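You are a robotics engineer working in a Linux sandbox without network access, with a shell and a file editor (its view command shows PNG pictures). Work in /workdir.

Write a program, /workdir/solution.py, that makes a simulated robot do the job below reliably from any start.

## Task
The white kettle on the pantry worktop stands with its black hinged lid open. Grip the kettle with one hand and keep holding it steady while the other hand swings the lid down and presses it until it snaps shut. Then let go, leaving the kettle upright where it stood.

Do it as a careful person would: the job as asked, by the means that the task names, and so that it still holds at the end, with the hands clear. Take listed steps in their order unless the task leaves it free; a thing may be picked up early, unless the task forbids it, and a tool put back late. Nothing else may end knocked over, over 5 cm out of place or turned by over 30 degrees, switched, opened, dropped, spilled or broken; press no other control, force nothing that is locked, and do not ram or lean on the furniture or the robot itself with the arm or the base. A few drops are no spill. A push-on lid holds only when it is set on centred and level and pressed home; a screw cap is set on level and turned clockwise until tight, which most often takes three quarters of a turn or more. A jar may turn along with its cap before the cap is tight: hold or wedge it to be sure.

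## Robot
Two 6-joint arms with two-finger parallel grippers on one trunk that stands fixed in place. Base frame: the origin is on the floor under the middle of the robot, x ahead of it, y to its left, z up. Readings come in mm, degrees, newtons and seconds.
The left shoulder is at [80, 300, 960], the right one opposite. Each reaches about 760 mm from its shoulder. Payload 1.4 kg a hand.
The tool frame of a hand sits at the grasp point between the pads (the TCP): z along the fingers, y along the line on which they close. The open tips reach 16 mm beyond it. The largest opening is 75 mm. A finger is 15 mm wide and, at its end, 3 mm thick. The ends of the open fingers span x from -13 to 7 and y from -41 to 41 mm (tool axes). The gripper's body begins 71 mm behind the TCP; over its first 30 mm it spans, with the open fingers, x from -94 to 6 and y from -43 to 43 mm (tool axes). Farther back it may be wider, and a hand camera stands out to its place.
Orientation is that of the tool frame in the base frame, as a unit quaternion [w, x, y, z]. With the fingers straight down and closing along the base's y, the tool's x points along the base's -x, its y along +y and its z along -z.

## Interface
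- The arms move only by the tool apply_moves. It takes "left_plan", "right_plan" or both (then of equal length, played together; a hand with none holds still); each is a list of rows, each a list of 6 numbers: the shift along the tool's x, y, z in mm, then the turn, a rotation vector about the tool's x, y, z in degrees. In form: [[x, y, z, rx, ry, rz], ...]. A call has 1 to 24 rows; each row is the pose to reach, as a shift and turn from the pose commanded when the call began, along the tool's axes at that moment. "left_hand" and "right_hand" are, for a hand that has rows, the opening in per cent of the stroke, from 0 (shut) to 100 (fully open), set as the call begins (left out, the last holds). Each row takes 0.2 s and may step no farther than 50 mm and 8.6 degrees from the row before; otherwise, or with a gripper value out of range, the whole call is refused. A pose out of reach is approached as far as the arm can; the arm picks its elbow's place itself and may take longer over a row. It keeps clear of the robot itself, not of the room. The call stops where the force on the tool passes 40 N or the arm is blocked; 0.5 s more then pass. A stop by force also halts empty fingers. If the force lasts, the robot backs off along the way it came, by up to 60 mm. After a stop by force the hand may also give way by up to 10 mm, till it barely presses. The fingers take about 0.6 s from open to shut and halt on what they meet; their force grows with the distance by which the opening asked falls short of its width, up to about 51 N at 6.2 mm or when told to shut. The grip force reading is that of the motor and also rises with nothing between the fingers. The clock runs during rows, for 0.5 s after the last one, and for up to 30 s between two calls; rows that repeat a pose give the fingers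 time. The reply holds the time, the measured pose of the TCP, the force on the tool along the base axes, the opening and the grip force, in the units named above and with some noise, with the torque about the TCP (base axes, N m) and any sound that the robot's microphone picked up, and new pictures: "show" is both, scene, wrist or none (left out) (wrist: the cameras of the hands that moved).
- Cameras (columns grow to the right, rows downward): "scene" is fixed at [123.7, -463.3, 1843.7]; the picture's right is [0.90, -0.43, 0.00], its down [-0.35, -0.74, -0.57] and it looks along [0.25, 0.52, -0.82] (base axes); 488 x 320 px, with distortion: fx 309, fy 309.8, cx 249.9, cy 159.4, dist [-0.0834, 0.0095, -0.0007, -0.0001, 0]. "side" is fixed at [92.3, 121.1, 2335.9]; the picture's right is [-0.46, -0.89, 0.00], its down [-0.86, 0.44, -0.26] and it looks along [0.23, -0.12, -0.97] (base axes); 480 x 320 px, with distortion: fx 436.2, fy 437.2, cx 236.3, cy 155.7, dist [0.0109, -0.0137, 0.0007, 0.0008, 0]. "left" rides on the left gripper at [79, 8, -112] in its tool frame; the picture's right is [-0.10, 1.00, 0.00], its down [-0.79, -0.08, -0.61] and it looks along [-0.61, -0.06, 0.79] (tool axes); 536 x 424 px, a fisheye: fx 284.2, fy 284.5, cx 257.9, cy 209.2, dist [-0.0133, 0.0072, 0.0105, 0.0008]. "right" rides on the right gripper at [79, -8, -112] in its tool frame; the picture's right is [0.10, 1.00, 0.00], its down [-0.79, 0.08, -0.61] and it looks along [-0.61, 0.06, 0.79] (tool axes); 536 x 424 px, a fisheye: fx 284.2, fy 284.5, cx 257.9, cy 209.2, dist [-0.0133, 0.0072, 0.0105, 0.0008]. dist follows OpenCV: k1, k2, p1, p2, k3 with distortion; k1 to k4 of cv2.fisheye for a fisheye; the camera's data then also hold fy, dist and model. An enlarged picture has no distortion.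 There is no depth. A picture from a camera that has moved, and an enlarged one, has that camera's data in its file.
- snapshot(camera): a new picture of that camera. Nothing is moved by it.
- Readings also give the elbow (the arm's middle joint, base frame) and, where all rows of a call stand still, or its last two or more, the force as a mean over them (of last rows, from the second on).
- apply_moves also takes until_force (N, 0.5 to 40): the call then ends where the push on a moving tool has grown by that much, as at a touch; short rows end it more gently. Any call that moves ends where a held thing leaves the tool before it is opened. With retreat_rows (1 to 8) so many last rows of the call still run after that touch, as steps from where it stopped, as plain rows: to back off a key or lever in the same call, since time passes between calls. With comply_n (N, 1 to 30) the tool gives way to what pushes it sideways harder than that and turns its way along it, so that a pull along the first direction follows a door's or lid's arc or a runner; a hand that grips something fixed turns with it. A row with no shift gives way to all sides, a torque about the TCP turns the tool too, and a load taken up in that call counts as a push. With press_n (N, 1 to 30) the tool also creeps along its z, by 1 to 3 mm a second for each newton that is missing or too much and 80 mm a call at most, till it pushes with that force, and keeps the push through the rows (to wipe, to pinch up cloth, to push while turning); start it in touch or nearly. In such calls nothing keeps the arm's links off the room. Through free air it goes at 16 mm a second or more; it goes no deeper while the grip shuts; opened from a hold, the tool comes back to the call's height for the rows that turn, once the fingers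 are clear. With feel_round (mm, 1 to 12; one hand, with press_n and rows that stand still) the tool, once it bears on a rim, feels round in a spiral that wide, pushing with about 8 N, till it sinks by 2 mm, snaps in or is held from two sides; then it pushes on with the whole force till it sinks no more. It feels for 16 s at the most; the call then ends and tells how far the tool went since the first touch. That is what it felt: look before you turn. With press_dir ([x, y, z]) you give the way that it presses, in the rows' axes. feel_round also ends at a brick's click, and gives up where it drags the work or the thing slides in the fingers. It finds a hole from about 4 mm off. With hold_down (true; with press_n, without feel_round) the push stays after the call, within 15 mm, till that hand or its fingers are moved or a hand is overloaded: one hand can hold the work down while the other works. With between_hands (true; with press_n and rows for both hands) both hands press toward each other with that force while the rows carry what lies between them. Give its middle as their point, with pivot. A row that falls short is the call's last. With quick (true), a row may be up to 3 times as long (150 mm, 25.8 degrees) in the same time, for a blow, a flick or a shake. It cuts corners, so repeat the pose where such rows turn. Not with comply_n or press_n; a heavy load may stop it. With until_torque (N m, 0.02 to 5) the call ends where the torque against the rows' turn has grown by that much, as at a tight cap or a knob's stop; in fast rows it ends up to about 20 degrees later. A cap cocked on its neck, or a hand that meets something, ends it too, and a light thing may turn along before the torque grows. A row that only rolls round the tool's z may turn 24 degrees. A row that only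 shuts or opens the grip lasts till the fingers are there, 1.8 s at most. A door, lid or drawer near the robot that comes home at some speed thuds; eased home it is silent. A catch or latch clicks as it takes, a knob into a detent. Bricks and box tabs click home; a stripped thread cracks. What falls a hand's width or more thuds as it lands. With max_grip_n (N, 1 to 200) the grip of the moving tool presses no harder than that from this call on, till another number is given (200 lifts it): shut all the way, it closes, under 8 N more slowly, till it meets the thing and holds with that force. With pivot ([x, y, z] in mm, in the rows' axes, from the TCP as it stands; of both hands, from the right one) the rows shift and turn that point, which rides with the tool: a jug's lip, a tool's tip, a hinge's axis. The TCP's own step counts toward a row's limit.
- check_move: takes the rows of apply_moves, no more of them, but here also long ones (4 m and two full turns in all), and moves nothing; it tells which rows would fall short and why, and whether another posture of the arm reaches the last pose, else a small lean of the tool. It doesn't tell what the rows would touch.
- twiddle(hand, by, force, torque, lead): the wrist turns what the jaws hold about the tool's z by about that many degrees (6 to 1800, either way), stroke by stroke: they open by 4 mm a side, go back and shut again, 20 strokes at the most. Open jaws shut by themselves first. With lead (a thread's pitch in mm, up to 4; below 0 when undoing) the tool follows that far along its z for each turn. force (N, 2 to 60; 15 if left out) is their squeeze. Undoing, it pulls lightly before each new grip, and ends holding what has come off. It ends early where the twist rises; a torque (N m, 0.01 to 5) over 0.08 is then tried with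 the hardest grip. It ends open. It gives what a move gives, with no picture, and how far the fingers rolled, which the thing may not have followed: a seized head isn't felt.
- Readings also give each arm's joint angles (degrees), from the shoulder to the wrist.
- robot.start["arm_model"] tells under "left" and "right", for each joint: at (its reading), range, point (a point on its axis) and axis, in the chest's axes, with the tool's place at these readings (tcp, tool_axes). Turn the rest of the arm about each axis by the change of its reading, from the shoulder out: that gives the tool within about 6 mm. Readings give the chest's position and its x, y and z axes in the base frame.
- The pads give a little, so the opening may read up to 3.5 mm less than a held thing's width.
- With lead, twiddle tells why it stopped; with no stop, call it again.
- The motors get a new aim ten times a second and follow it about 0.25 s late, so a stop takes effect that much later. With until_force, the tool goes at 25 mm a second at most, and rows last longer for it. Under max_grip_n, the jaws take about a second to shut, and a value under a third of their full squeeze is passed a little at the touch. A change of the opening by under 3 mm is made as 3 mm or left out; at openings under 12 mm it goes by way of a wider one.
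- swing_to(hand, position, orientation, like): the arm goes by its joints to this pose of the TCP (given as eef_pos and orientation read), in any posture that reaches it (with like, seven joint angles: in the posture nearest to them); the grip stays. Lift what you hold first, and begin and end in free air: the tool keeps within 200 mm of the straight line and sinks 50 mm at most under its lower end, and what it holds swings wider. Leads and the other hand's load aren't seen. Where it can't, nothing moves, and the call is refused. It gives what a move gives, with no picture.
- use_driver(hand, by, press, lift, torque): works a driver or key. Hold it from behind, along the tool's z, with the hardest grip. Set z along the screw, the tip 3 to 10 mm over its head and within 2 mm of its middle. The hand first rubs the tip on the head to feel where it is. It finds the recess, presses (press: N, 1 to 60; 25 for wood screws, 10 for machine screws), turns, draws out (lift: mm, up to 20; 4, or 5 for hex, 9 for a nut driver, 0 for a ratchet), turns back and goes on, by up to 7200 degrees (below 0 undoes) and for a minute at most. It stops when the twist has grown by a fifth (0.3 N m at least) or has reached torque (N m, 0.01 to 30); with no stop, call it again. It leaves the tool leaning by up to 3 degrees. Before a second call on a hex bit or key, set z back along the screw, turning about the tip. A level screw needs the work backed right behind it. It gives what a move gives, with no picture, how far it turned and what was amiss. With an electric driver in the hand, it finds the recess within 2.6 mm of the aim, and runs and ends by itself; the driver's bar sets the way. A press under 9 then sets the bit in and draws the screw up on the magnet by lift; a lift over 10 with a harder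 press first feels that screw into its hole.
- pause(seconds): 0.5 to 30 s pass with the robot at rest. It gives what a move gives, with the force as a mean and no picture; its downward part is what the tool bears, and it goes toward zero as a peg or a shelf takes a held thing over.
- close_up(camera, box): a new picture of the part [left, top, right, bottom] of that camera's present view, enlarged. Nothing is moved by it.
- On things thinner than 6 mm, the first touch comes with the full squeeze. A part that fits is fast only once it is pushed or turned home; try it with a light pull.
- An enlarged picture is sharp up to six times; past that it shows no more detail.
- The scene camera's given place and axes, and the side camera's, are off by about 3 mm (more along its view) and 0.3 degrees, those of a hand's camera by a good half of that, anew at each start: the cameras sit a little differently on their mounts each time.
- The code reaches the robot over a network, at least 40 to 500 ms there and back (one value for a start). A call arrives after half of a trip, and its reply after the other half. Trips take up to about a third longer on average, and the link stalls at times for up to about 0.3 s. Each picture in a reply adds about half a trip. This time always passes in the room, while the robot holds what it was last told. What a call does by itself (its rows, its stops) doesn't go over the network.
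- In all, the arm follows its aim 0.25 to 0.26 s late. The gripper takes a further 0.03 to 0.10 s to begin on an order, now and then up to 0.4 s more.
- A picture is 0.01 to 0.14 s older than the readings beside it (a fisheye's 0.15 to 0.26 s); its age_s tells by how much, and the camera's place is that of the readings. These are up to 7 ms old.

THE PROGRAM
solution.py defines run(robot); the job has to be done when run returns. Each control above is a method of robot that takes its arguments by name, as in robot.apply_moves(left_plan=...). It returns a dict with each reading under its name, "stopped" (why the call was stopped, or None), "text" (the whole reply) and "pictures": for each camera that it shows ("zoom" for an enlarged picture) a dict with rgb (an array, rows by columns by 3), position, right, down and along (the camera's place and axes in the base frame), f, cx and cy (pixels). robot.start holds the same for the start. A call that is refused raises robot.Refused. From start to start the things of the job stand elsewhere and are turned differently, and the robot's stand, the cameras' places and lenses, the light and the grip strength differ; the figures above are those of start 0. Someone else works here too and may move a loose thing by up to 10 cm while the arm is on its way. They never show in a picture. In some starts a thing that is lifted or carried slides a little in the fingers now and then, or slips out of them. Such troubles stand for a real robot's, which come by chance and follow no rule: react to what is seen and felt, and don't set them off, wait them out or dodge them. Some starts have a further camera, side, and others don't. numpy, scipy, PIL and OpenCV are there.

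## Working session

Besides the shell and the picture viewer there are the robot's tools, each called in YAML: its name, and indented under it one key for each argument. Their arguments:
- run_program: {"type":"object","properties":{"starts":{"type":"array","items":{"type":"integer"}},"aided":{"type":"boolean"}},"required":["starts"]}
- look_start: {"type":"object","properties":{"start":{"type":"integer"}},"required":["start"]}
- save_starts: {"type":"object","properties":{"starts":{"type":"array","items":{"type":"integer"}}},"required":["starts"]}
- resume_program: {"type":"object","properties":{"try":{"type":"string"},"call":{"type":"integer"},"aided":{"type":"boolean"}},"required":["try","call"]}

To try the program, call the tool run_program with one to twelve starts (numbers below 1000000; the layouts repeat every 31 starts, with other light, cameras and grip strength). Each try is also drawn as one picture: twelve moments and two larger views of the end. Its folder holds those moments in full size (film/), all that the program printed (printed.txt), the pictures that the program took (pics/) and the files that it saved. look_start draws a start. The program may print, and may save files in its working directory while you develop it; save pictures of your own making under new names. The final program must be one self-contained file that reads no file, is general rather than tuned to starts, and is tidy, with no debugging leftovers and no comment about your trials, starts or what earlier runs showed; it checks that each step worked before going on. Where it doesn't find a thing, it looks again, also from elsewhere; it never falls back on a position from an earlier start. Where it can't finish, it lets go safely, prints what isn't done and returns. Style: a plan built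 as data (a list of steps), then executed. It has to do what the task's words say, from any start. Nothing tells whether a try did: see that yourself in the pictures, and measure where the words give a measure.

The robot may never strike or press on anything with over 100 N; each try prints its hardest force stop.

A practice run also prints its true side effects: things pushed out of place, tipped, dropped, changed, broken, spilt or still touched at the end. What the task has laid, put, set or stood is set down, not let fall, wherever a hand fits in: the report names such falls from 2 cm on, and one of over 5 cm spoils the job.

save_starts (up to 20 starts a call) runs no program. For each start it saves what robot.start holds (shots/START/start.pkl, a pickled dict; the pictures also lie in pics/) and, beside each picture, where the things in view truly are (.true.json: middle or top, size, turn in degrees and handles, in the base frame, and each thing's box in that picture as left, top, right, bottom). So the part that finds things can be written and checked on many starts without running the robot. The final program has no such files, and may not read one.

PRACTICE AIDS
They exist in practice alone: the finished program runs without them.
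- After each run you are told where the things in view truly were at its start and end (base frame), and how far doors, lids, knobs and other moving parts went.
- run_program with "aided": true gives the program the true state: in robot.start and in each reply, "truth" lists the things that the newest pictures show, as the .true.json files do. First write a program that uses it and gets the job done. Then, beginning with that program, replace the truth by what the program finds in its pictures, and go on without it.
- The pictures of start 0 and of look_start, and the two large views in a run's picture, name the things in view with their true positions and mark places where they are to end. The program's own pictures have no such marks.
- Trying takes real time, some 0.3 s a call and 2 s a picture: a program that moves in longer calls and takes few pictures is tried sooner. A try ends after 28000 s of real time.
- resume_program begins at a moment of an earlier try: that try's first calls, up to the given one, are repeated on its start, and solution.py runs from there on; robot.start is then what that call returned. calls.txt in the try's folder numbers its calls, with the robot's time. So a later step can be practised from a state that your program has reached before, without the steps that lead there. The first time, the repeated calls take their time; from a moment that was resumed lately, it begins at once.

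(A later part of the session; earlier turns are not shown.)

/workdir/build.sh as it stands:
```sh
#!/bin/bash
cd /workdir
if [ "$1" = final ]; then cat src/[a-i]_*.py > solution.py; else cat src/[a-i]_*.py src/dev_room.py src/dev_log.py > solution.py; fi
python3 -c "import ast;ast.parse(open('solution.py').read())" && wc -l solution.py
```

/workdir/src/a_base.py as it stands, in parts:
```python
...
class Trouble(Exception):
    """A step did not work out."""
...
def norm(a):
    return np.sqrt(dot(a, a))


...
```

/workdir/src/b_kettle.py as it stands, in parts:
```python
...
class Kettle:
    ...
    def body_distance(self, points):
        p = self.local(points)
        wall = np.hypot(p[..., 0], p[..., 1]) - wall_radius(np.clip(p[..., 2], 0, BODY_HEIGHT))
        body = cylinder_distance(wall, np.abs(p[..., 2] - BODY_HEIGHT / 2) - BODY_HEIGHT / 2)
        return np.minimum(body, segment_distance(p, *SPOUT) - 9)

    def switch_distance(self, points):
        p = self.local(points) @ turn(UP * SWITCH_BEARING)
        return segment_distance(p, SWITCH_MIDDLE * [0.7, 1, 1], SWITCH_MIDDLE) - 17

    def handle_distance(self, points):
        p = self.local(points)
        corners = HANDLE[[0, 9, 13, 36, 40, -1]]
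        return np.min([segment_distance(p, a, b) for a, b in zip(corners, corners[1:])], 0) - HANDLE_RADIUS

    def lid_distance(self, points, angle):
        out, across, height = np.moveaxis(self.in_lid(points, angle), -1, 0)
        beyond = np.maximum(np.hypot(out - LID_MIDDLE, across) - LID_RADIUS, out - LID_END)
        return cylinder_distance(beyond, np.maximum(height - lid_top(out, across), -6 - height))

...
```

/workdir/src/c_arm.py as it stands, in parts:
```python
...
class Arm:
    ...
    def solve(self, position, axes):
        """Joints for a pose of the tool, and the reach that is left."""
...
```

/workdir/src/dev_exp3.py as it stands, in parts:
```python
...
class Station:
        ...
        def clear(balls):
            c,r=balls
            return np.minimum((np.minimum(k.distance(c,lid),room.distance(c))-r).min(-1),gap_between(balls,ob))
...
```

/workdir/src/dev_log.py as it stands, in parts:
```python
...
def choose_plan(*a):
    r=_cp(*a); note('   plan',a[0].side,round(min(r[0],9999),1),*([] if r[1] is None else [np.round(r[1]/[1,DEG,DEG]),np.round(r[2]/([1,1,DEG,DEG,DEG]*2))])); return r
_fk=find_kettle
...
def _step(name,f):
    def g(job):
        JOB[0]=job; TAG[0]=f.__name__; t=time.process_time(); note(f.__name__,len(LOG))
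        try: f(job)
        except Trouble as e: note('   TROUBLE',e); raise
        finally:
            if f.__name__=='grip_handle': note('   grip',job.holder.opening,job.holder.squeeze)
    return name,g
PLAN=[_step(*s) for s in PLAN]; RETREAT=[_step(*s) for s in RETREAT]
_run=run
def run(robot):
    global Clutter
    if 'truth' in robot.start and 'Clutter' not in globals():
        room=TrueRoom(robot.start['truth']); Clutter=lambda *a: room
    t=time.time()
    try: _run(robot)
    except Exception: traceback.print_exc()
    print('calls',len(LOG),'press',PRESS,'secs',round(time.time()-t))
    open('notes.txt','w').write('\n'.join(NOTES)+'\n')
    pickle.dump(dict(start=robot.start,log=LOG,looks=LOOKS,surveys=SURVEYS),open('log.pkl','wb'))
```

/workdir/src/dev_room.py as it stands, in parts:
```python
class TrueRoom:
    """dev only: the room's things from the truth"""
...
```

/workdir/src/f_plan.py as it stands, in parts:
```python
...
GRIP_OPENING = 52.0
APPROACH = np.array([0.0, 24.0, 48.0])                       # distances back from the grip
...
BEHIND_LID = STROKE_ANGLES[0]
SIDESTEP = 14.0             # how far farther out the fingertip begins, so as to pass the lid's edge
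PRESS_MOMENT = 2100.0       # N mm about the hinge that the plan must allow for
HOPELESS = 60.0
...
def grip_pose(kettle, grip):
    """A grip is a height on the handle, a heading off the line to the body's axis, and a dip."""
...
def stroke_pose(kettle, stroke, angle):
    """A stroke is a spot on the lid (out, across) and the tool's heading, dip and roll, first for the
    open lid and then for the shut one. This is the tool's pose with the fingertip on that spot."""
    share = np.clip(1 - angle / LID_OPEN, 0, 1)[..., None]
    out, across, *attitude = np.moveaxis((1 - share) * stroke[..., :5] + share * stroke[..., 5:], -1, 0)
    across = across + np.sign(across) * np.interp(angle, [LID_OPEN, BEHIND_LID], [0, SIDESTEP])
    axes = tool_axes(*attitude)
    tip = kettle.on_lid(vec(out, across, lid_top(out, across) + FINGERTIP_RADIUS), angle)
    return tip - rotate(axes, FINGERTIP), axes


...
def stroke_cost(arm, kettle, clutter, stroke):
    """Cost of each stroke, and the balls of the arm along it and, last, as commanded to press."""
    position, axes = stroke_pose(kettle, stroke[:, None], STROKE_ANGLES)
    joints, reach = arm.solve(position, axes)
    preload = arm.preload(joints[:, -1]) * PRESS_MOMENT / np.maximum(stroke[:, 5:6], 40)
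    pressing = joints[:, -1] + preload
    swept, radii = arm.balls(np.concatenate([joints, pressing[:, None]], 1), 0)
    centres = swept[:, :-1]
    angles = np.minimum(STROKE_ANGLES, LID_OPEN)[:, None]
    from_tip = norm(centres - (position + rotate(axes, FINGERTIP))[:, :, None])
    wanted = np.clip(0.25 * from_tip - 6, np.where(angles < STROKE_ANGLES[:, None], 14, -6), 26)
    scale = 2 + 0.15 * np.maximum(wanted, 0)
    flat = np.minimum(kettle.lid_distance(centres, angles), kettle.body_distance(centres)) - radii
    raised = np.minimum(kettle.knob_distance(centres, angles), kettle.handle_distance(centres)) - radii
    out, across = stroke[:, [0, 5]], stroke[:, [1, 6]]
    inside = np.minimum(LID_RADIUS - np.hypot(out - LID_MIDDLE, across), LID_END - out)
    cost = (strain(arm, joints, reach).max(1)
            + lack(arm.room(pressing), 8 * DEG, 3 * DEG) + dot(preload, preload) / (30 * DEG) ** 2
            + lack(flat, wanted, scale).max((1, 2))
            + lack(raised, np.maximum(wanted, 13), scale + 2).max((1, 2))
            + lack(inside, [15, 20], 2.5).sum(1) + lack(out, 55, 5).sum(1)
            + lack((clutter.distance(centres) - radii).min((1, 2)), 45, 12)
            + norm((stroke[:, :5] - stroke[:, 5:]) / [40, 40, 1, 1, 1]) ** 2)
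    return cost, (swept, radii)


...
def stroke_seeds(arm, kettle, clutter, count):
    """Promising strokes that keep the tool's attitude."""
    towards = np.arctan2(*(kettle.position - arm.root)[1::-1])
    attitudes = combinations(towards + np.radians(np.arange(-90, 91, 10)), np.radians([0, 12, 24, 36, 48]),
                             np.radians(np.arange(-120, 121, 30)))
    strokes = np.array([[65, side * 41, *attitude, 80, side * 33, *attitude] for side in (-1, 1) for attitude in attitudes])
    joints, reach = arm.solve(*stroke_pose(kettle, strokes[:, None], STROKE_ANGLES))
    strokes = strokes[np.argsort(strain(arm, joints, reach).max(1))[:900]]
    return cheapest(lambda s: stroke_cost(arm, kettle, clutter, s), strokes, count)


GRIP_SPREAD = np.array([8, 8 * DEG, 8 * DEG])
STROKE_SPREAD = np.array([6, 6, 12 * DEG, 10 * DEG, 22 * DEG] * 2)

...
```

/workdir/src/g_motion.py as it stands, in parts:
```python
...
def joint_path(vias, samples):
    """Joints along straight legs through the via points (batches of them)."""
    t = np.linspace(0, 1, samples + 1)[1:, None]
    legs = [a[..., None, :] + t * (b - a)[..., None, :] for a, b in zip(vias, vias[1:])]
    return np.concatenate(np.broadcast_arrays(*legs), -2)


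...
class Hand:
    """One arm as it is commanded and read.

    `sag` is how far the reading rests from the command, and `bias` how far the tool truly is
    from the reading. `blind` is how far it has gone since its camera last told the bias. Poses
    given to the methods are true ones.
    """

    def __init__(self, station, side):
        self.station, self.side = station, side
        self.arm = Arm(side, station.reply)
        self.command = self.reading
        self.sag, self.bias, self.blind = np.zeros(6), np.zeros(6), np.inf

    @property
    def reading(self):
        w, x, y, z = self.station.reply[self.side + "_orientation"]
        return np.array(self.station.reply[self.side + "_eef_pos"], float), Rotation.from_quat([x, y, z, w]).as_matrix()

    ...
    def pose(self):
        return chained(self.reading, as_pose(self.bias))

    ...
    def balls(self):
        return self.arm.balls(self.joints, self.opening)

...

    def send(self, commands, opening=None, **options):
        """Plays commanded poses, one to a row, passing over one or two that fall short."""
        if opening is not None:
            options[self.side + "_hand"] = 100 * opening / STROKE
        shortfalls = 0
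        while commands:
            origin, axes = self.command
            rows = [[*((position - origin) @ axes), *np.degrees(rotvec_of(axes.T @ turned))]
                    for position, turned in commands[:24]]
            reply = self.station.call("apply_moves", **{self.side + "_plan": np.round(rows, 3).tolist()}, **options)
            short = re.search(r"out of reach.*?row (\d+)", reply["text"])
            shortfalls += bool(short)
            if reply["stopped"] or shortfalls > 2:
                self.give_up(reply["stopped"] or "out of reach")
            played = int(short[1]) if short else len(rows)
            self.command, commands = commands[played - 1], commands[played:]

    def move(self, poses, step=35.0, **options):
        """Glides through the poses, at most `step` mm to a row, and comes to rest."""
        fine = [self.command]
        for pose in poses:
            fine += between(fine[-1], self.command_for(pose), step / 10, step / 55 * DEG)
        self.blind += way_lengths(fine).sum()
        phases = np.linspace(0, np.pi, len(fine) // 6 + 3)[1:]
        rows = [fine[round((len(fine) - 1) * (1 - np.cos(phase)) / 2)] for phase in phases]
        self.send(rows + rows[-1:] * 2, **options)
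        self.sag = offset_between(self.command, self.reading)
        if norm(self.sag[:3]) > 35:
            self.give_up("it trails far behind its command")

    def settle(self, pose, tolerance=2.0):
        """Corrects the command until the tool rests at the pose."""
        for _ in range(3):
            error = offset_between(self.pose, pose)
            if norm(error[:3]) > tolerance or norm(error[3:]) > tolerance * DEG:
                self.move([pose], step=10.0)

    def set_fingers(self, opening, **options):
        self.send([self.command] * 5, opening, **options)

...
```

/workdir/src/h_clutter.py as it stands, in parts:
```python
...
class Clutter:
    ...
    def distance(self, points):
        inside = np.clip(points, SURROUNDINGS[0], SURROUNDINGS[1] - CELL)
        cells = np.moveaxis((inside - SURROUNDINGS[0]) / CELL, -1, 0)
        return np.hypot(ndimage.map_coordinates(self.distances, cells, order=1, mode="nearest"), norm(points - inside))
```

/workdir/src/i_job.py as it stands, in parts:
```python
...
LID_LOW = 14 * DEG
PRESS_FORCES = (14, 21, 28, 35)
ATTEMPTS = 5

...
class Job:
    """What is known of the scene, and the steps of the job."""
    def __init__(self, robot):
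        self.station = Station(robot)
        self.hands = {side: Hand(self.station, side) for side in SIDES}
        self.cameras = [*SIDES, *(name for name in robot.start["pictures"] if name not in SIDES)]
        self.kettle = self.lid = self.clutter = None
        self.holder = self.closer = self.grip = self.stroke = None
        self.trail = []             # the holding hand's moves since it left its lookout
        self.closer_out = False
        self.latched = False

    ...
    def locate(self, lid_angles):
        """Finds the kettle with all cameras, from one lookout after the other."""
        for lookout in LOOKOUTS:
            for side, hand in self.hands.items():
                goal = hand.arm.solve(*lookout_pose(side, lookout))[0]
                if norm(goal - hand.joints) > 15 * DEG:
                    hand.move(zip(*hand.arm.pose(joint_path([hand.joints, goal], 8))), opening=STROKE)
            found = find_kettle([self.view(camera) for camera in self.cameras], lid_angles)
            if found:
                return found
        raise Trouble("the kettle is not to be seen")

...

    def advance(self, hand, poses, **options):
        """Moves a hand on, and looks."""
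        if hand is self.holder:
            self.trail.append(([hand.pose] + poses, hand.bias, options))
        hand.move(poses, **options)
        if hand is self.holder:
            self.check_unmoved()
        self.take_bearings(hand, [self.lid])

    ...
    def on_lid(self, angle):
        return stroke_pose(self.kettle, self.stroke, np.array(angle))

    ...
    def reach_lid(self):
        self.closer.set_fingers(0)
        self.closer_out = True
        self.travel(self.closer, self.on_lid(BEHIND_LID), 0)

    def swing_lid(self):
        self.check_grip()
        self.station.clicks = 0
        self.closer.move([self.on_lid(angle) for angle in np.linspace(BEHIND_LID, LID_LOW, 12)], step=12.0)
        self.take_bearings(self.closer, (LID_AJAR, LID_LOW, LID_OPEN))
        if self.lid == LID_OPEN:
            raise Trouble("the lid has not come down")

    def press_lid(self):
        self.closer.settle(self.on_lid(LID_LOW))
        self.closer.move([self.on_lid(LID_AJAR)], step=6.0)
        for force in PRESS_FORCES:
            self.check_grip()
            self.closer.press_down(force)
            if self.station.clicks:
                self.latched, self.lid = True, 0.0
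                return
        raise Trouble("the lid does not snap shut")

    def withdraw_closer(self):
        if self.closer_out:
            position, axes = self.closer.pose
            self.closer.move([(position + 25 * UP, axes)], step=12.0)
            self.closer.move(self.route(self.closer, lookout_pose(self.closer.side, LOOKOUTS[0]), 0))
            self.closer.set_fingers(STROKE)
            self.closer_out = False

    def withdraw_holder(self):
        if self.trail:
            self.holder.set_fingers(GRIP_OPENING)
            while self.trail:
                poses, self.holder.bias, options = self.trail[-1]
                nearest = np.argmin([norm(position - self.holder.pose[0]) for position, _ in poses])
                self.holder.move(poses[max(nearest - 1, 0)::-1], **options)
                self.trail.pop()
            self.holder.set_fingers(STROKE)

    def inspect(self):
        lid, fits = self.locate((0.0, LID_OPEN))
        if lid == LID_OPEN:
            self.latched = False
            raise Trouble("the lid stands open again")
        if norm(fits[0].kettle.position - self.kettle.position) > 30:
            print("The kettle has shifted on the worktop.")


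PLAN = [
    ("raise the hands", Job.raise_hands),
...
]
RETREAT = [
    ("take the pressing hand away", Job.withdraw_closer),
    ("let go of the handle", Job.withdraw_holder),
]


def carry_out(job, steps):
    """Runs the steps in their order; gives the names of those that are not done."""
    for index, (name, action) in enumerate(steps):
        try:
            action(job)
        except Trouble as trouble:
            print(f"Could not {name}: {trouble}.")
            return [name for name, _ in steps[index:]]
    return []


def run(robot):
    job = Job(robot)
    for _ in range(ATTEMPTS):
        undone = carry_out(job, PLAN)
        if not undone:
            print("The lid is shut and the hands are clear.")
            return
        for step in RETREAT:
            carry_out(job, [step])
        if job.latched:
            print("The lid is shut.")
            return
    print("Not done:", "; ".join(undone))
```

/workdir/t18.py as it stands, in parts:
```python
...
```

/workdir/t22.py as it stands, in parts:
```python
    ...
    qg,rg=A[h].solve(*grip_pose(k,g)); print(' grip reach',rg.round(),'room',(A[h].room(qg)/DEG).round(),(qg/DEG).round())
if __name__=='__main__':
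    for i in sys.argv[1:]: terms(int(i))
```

```bash
cd /workdir && export OMP_NUM_THREADS=1 OPENBLAS_NUM_THREADS=1 && python3 - <<'E'
p='src/f_plan.py'; s=open(p).read()
s=s.replace('''SIDESTEP = 14.0             # how far farther out the fingertip begins, so as to pass the lid's edge
''','')
s=s.replace('''    """A stroke is a spot on the lid (out, across) and the tool's heading, dip and roll, first for the
    open lid and then for the shut one. This is the tool's pose with the fingertip on that spot."""
''','''    """The tool's pose with the fingertip on the lid.

    A stroke is a spot on the lid (out, across) and the tool's heading, dip and roll, first for the open
    lid and then for the shut one, and last how far aside the fingertip begins, to pass the lid's edge.
    """
''')
s=s.replace("share * stroke[..., 5:], -1, 0)","share * stroke[..., 5:10], -1, 0)")
s=s.replace("np.interp(angle, [LID_OPEN, BEHIND_LID], [0, SIDESTEP])","np.interp(angle, [LID_OPEN, BEHIND_LID], [0, 1]) * stroke[..., 10]")
s=s.replace("+ norm((stroke[:, :5] - stroke[:, 5:]) / [40, 40, 1, 1, 1]) ** 2)","+ norm((stroke[:, :5] - stroke[:, 5:10]) / [40, 40, 1, 1, 1]) ** 2 + (stroke[:, 10] / 20) ** 2)")
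s=s.replace("""    strokes = np.array([[65, side * 41, *attitude, 80, side * 33, *attitude] for side in (-1, 1) for attitude in attitudes])""",
"""    strokes = np.array([[65, side * 41, *attitude, 80, side * 33, *attitude, 10]
                        for side in (-1, 1) for attitude in attitudes])""")
s=s.replace("22 * DEG] * 2)","22 * DEG] * 2 + [6])")
s=s.replace("    scale = 2 + 0.15 * np.maximum(wanted, 0)\n","    scale = 2 + 0.15 * np.clip(0.25 * from_tip - 6, 0, 26)\n")
open(p,'w').write(s)
for p in ('t21.py','src/dev_log.py'):
    s=open(p).read(); s=s.replace('[1,1,DEG,DEG,DEG]*2','[1,1,DEG,DEG,DEG]*2+[1]'); open(p,'w').write(s)
s=open('t22.py').read()
s=s.replace("if __name__","""    P,R=grip_pose(k,g); P=P-APPROACH[:,None]*R[:,2]; q,_=A[h].solve(P,np.array([R]*3)); B,r=A[h].balls(q,GRIP_OPENING); doubt=np.clip(0.08*norm(B-P[:,None])-3,0,20)
    print('  ',{n:(round((d-r-doubt).min()),int((d-r-doubt).argmin()%len(r))) for n,d in dict(body=k.body_distance(B),handle=k.handle_distance(B),sw=k.switch_distance(B),lid=k.lid_distance(B,LID_OPEN),top=B[...,2]-910,cl=C.distance(B)).items()})
if __name__""")
open('t22.py','w').write(s)
E
python3 t22.py 28 0 21 24; python3 t21.py s 28 21
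```

```text
28 [562. -31. 910.] 25 cost 37.7 grip [25.5] stroke [12.2] [60. 44. 60. -9. 88. 81. 33. 63. 22. 73.  9.]
 reach [25. 41. 46. 46. 42. 37.] room [19. 19. 32. 34. 35. 38.] yaw [51. 50. 53. 54. 53. 50.]
 lid [ 7. -9. -8. -5. -0. -0.] [ 5  2 16 16 14 14] body [25. 33. 45. 47. 36. 14.] knob [40. 29. 25. 21. 18. 16.]
 grip reach 28.0 room 31.0 [-13.  31.  38. -17. -57.  -8.]
   {'body': (18, 22), 'handle': (6, 18), 'sw': (116, 14), 'lid': (17, 27), 'top': (9, 46), 'cl': (3, 46)}
0 [453.  23. 910.] 0 cost 19.3 grip [18.6] stroke [0.7] [ 77. -35. -66.  13. -72.  82. -33. -74.  16. -71.  -2.]
 reach [ 39.  54.  67.  85. 105. 121.] room [34. 34. 33. 32. 31. 30.] yaw [-54. -54. -55. -56. -57. -58.]
 lid [14. -2. -0. -0. -0. -0.] [19 16  2  0  0  0] body [77. 75. 72. 59. 38. 14.] knob [20. 17. 17. 17. 17. 17.]
 grip reach 28.0 room 15.0 [ 18.  37.  38.  24.  73. -24.]
   {'body': (16, 8), 'handle': (9, 10), 'sw': (48, 46), 'lid': (11, 13), 'top': (16, 46), 'cl': (18, 46)}
21 [531. -35. 910.] 54 cost 15.7 grip [12.3] stroke [3.1] [ 76. -41.  -7.   4.  10.  83. -29. -13.   3.  -2.  10.]
 reach [ 30.  44.  62.  84. 109. 128.] room [31. 32. 30. 29. 27. 26.] yaw [-57. -56. -58. -59. -61. -62.]
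 lid [12. -5. -4. -1.  0.  1.] [19 16 16 16 14  0] body [78. 75. 72. 61. 39. 16.] knob [34. 23. 20. 18. 15. 13.]
 grip reach 131.0 room 62.0 [-17.  62.  83. -11. -26.   4.]
   {'body': (20, 22), 'handle': (10, 24), 'sw': (97, 14), 'lid': (14, 27), 'top': (19, 46), 'cl': (13, 46)}
24 [555.  18. 909.] 73 cost 10.7 grip [8.4] stroke [2.] [ 74. -42.   9.   4.   7.  83. -31. -13.   3.  -2.   7.]
 reach [32. 43. 53. 67. 82. 92.] room [45. 47. 42. 37. 31. 26.] yaw [-43. -41. -46. -51. -57. -62.]
 lid [12. -4. -2. -0.  0.  1.] [19 16 16 14 14  0] body [76. 74. 71. 60. 39. 16.] knob [32. 24. 22. 20. 17. 15.]
 grip reach 168.0 room 61.0 [-13.  71.  95. -13. -16.   3.]
   {'body': (21, 14), 'handle': (10, 21), 'sw': (97, 14), 'lid': (18, 27), 'top': (21, 46), 'cl': (15, 46)}
28 y25 l c38/999 g[140 85 -5] body19 room63/35 s[60 44 60 -9 88 81 33 63 22 73 9] | 27/51 r12 a349 | 7/39 r57 a104 | 23/47 r75 a143
21 y54 l c16/105 g[117 83 9] body20 room26/32 s[76 -41 -7 4 10 83 -29 -13 3 -2 10] | 26/65 r22 a335 | 12/49 r75 a45 | 20/56 r75 a117
```

```bash
cd /workdir && export OMP_NUM_THREADS=1 OPENBLAS_NUM_THREADS=1 && python3 - <<'E'
p='src/g_motion.py'; s=open(p).read()
s=s.replace('''    from the reading. `blind` is how far it has gone since its camera last told the bias. Poses
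    given to the methods are true ones.
''','''    from the reading. `blind` is how far it has gone since its camera last told the bias, and
    `trail` the way it has come from its lookout. Poses given to the methods are true ones.
''')
s=s.replace('''np.zeros(6), np.zeros(6), np.inf
''','''np.zeros(6), np.zeros(6), np.inf
        self.trail = []
''')
s=s.replace('''    def settle(self, pose''','''    def venture(self, poses, step):
        """Moves on, and remembers the way."""
        self.trail.append(([self.pose, *poses], self.bias, step))
        self.move(poses, step)

    def retrace(self):
        """Goes back the way it came."""
        while self.trail:
            poses, self.bias, step = self.trail[-1]
            nearest = np.argmin([norm(position - self.pose[0]) for position, _ in poses])
            self.move(poses[max(nearest - 1, 0)::-1], step)
            self.trail.pop()

    def settle(self, pose''')
open(p,'w').write(s)

p='src/i_job.py'; s=open(p).read()
s=s.replace('''        self.trail = []             # the holding hand's moves since it left its lookout
        self.closer_out = False
''','')
s=s.replace('''    def advance(self, hand, poses, **options):
        """Moves a hand on, and looks."""
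        if hand is self.holder:
            self.trail.append(([hand.pose] + poses, hand.bias, options))
        hand.move(poses, **options)
''','''    def advance(self, hand, poses, step):
        """Moves a hand on, and looks."""
        hand.venture(poses, step)
''')
s=s.replace("        self.closer_out = True\n","")
s=s.replace("self.closer.move([self.on_lid(angle) for angle in np.linspace(BEHIND_LID, LID_LOW, 12)], step=12.0)",
            "self.closer.venture([self.on_lid(angle) for angle in np.linspace(BEHIND_LID, LID_LOW, 11)], step=12.0)")
s=s.replace("self.closer.move([self.on_lid(LID_AJAR)], step=6.0)","self.closer.venture([self.on_lid(LID_AJAR)], step=6.0)")
a=s.index("    def withdraw_closer"); b=s.index("    def inspect")
s=s[:a]+'''    def withdraw_closer(self):
        if self.closer:
            self.closer.retrace()
            self.closer.set_fingers(STROKE)

    def let_go(self):
        if self.holder:
            self.holder.set_fingers(GRIP_OPENING)
            if self.holder.opening < GRIP_OPENING - 8:
                raise Trouble("the fingers do not open")

    def withdraw_holder(self):
        if self.holder:
            self.holder.retrace()
            self.holder.set_fingers(STROKE)

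'''+s[b:]
a=s.index("PLAN = [")
s=s[:a]+'''RETREAT = [
    ("take the pressing hand away", Job.withdraw_closer),
    ("let go of the handle", Job.let_go),
    ("take the holding hand away", Job.withdraw_holder),
]
PLAN = [
    ("raise the hands", Job.raise_hands),
    ("find the kettle and the things round it", Job.survey),
    ("choose the hands, the grip and the stroke", Job.choose),
    ("reach for the handle", Job.reach_handle),
    ("grip the handle", Job.grip_handle),
    ("reach behind the lid", Job.reach_lid),
    ("swing the lid down", Job.swing_lid),
    ("press the lid until it snaps", Job.press_lid),
    *RETREAT,
    ("see that the kettle stands shut", Job.inspect),
]


def carry_out(job, steps):
    """Runs the steps in their order; gives the names of those that are not done."""
    for index, (name, action) in enumerate(steps):
        try:
            action(job)
        except Trouble as trouble:
            print(f"Could not {name}: {trouble}.")
            return [name for name, _ in steps[index:]]
    return []


def back_out(job):
    """Lets go and clears the hands, whatever went wrong; gives the steps that this leaves undone."""
    return [step[0] for step in RETREAT if all(carry_out(job, [step]) for _ in range(3))]


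def run(robot):
    job = Job(robot)
    for _ in range(ATTEMPTS):
        undone = carry_out(job, PLAN)
        if not undone:
            break
        stuck = back_out(job)
        if job.latched:
            undone = stuck + carry_out(job, PLAN[-1:]) if not stuck else stuck
        if stuck or job.latched:
            break
    print("Not done: " + "; ".join(undone) if undone else "The lid is shut and the hands are clear.")
'''
open(p,'w').write(s)
E
sed -n '/def back_out/,$p' src/i_job.py
```

```text
def back_out(job):
    """Lets go and clears the hands, whatever went wrong; gives the steps that this leaves undone."""
    return [step[0] for step in RETREAT if all(carry_out(job, [step]) for _ in range(3))]


def run(robot):
    job = Job(robot)
    for _ in range(ATTEMPTS):
        undone = carry_out(job, PLAN)
        if not undone:
            break
        stuck = back_out(job)
        if job.latched:
            undone = stuck + carry_out(job, PLAN[-1:]) if not stuck else stuck
        if stuck or job.latched:
            break
    print("Not done: " + "; ".join(undone) if undone else "The lid is shut and the hands are clear.")
```

```bash
cd /workdir && export OMP_NUM_THREADS=1 OPENBLAS_NUM_THREADS=1 && python3 - <<'E'
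p='src/i_job.py'; s=open(p).read()
a=s.index("    def withdraw_closer"); b=s.index("    def inspect")
s=s[:a]+'''    def withdraw_closer(self):
        self.closer.retrace()

    def let_go(self):
        self.holder.set_fingers(GRIP_OPENING)
        if self.holder.opening < GRIP_OPENING - 8:
            raise Trouble("the fingers do not open")

    def withdraw_holder(self):
        self.holder.retrace()

'''+s[b:]
s=s.replace("        self.holder = self.closer = self.grip = self.stroke = None\n","        self.holder, self.closer = self.hands.values()\n        self.grip = self.stroke = None\n")
s=s.replace('''                    hand.move(zip(*hand.arm.pose(joint_path([hand.joints, goal], 8))), opening=STROKE)
''','''                    hand.move(zip(*hand.arm.pose(joint_path([hand.joints, goal], 8))))
                if hand.opening < STROKE - 5:
                    hand.set_fingers(STROKE)
''')
a=s.index("RETREAT = [")
s=s[:a]+'''RETREAT = [
    ("take the pressing hand away", Job.withdraw_closer),
    ("let go of the handle", Job.let_go),
    ("take the holding hand away", Job.withdraw_holder),
]
FINISH = [
    *RETREAT,
    ("see that the kettle stands shut", Job.inspect),
]
PLAN = [
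    ("raise the hands", Job.raise_hands),
    ("find the kettle and the things round it", Job.survey),
    ("choose the hands, the grip and the stroke", Job.choose),
    ("reach for the handle", Job.reach_handle),
    ("grip the handle", Job.grip_handle),
    ("reach behind the lid", Job.reach_lid),
    ("swing the lid down", Job.swing_lid),
    ("press the lid until it snaps", Job.press_lid),
    *FINISH,
]


def carry_out(job, steps):
    """Runs the steps in their order; gives those that are not done."""
    for index, (name, action) in enumerate(steps):
        try:
            action(job)
        except Trouble as trouble:
            print(f"Could not {name}: {trouble}.")
            return steps[index:]
    return []


def run(robot):
    job, steps = Job(robot), PLAN
    for _ in range(ATTEMPTS):
        undone = carry_out(job, steps)
        if not undone:
            print("The lid is shut and the hands are clear.")
            return
        steps = FINISH if job.latched else RETREAT + PLAN
    cleared = [step for step in RETREAT if not carry_out(job, [step])]
    print("Not done:", "; ".join(step[0] for step in PLAN if step in undone and step not in cleared))
'''
s=s.replace("ATTEMPTS = 5","ATTEMPTS = 6")
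open(p,'w').write(s)
p='src/g_motion.py'; s=open(p).read()
s=s.replace("def move(self, poses, step=35.0, **options):","def move(self, poses, step=35.0):").replace("self.send(rows + rows[-1:] * 2, **options)","self.send(rows + rows[-1:] * 2)")
s=s.replace('''    def send(self, commands, opening=None, **options):
        """Plays commanded poses, one to a row, passing over one or two that fall short."""
        if opening is not None:
            options[self.side + "_hand"] = 100 * opening / STROKE
''','''    def send(self, commands, **options):
        """Plays commanded poses, one to a row, passing over one or two that fall short."""
''')
s=s.replace("self.send([self.command] * 5, opening, **options)",'self.send([self.command] * 5, **{self.side + "_hand": 100 * opening / STROKE}, **options)')
open(p,'w').write(s)
p='src/dev_log.py'; s=open(p).read()
s=s.replace("PLAN=[_step(*s) for s in PLAN]; RETREAT=[_step(*s) for s in RETREAT]","PLAN=[_step(*s) for s in PLAN]; RETREAT=PLAN[-4:-1]; FINISH=PLAN[-4:]")
s=s.replace("""    global Clutter
    if 'truth' in robot.start and 'Clutter' not in globals():
        room=TrueRoom(robot.start['truth']); Clutter=lambda *a: room
""","")
open(p,'w').write(s)
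E
./build.sh
```

```text
1459 solution.py
```

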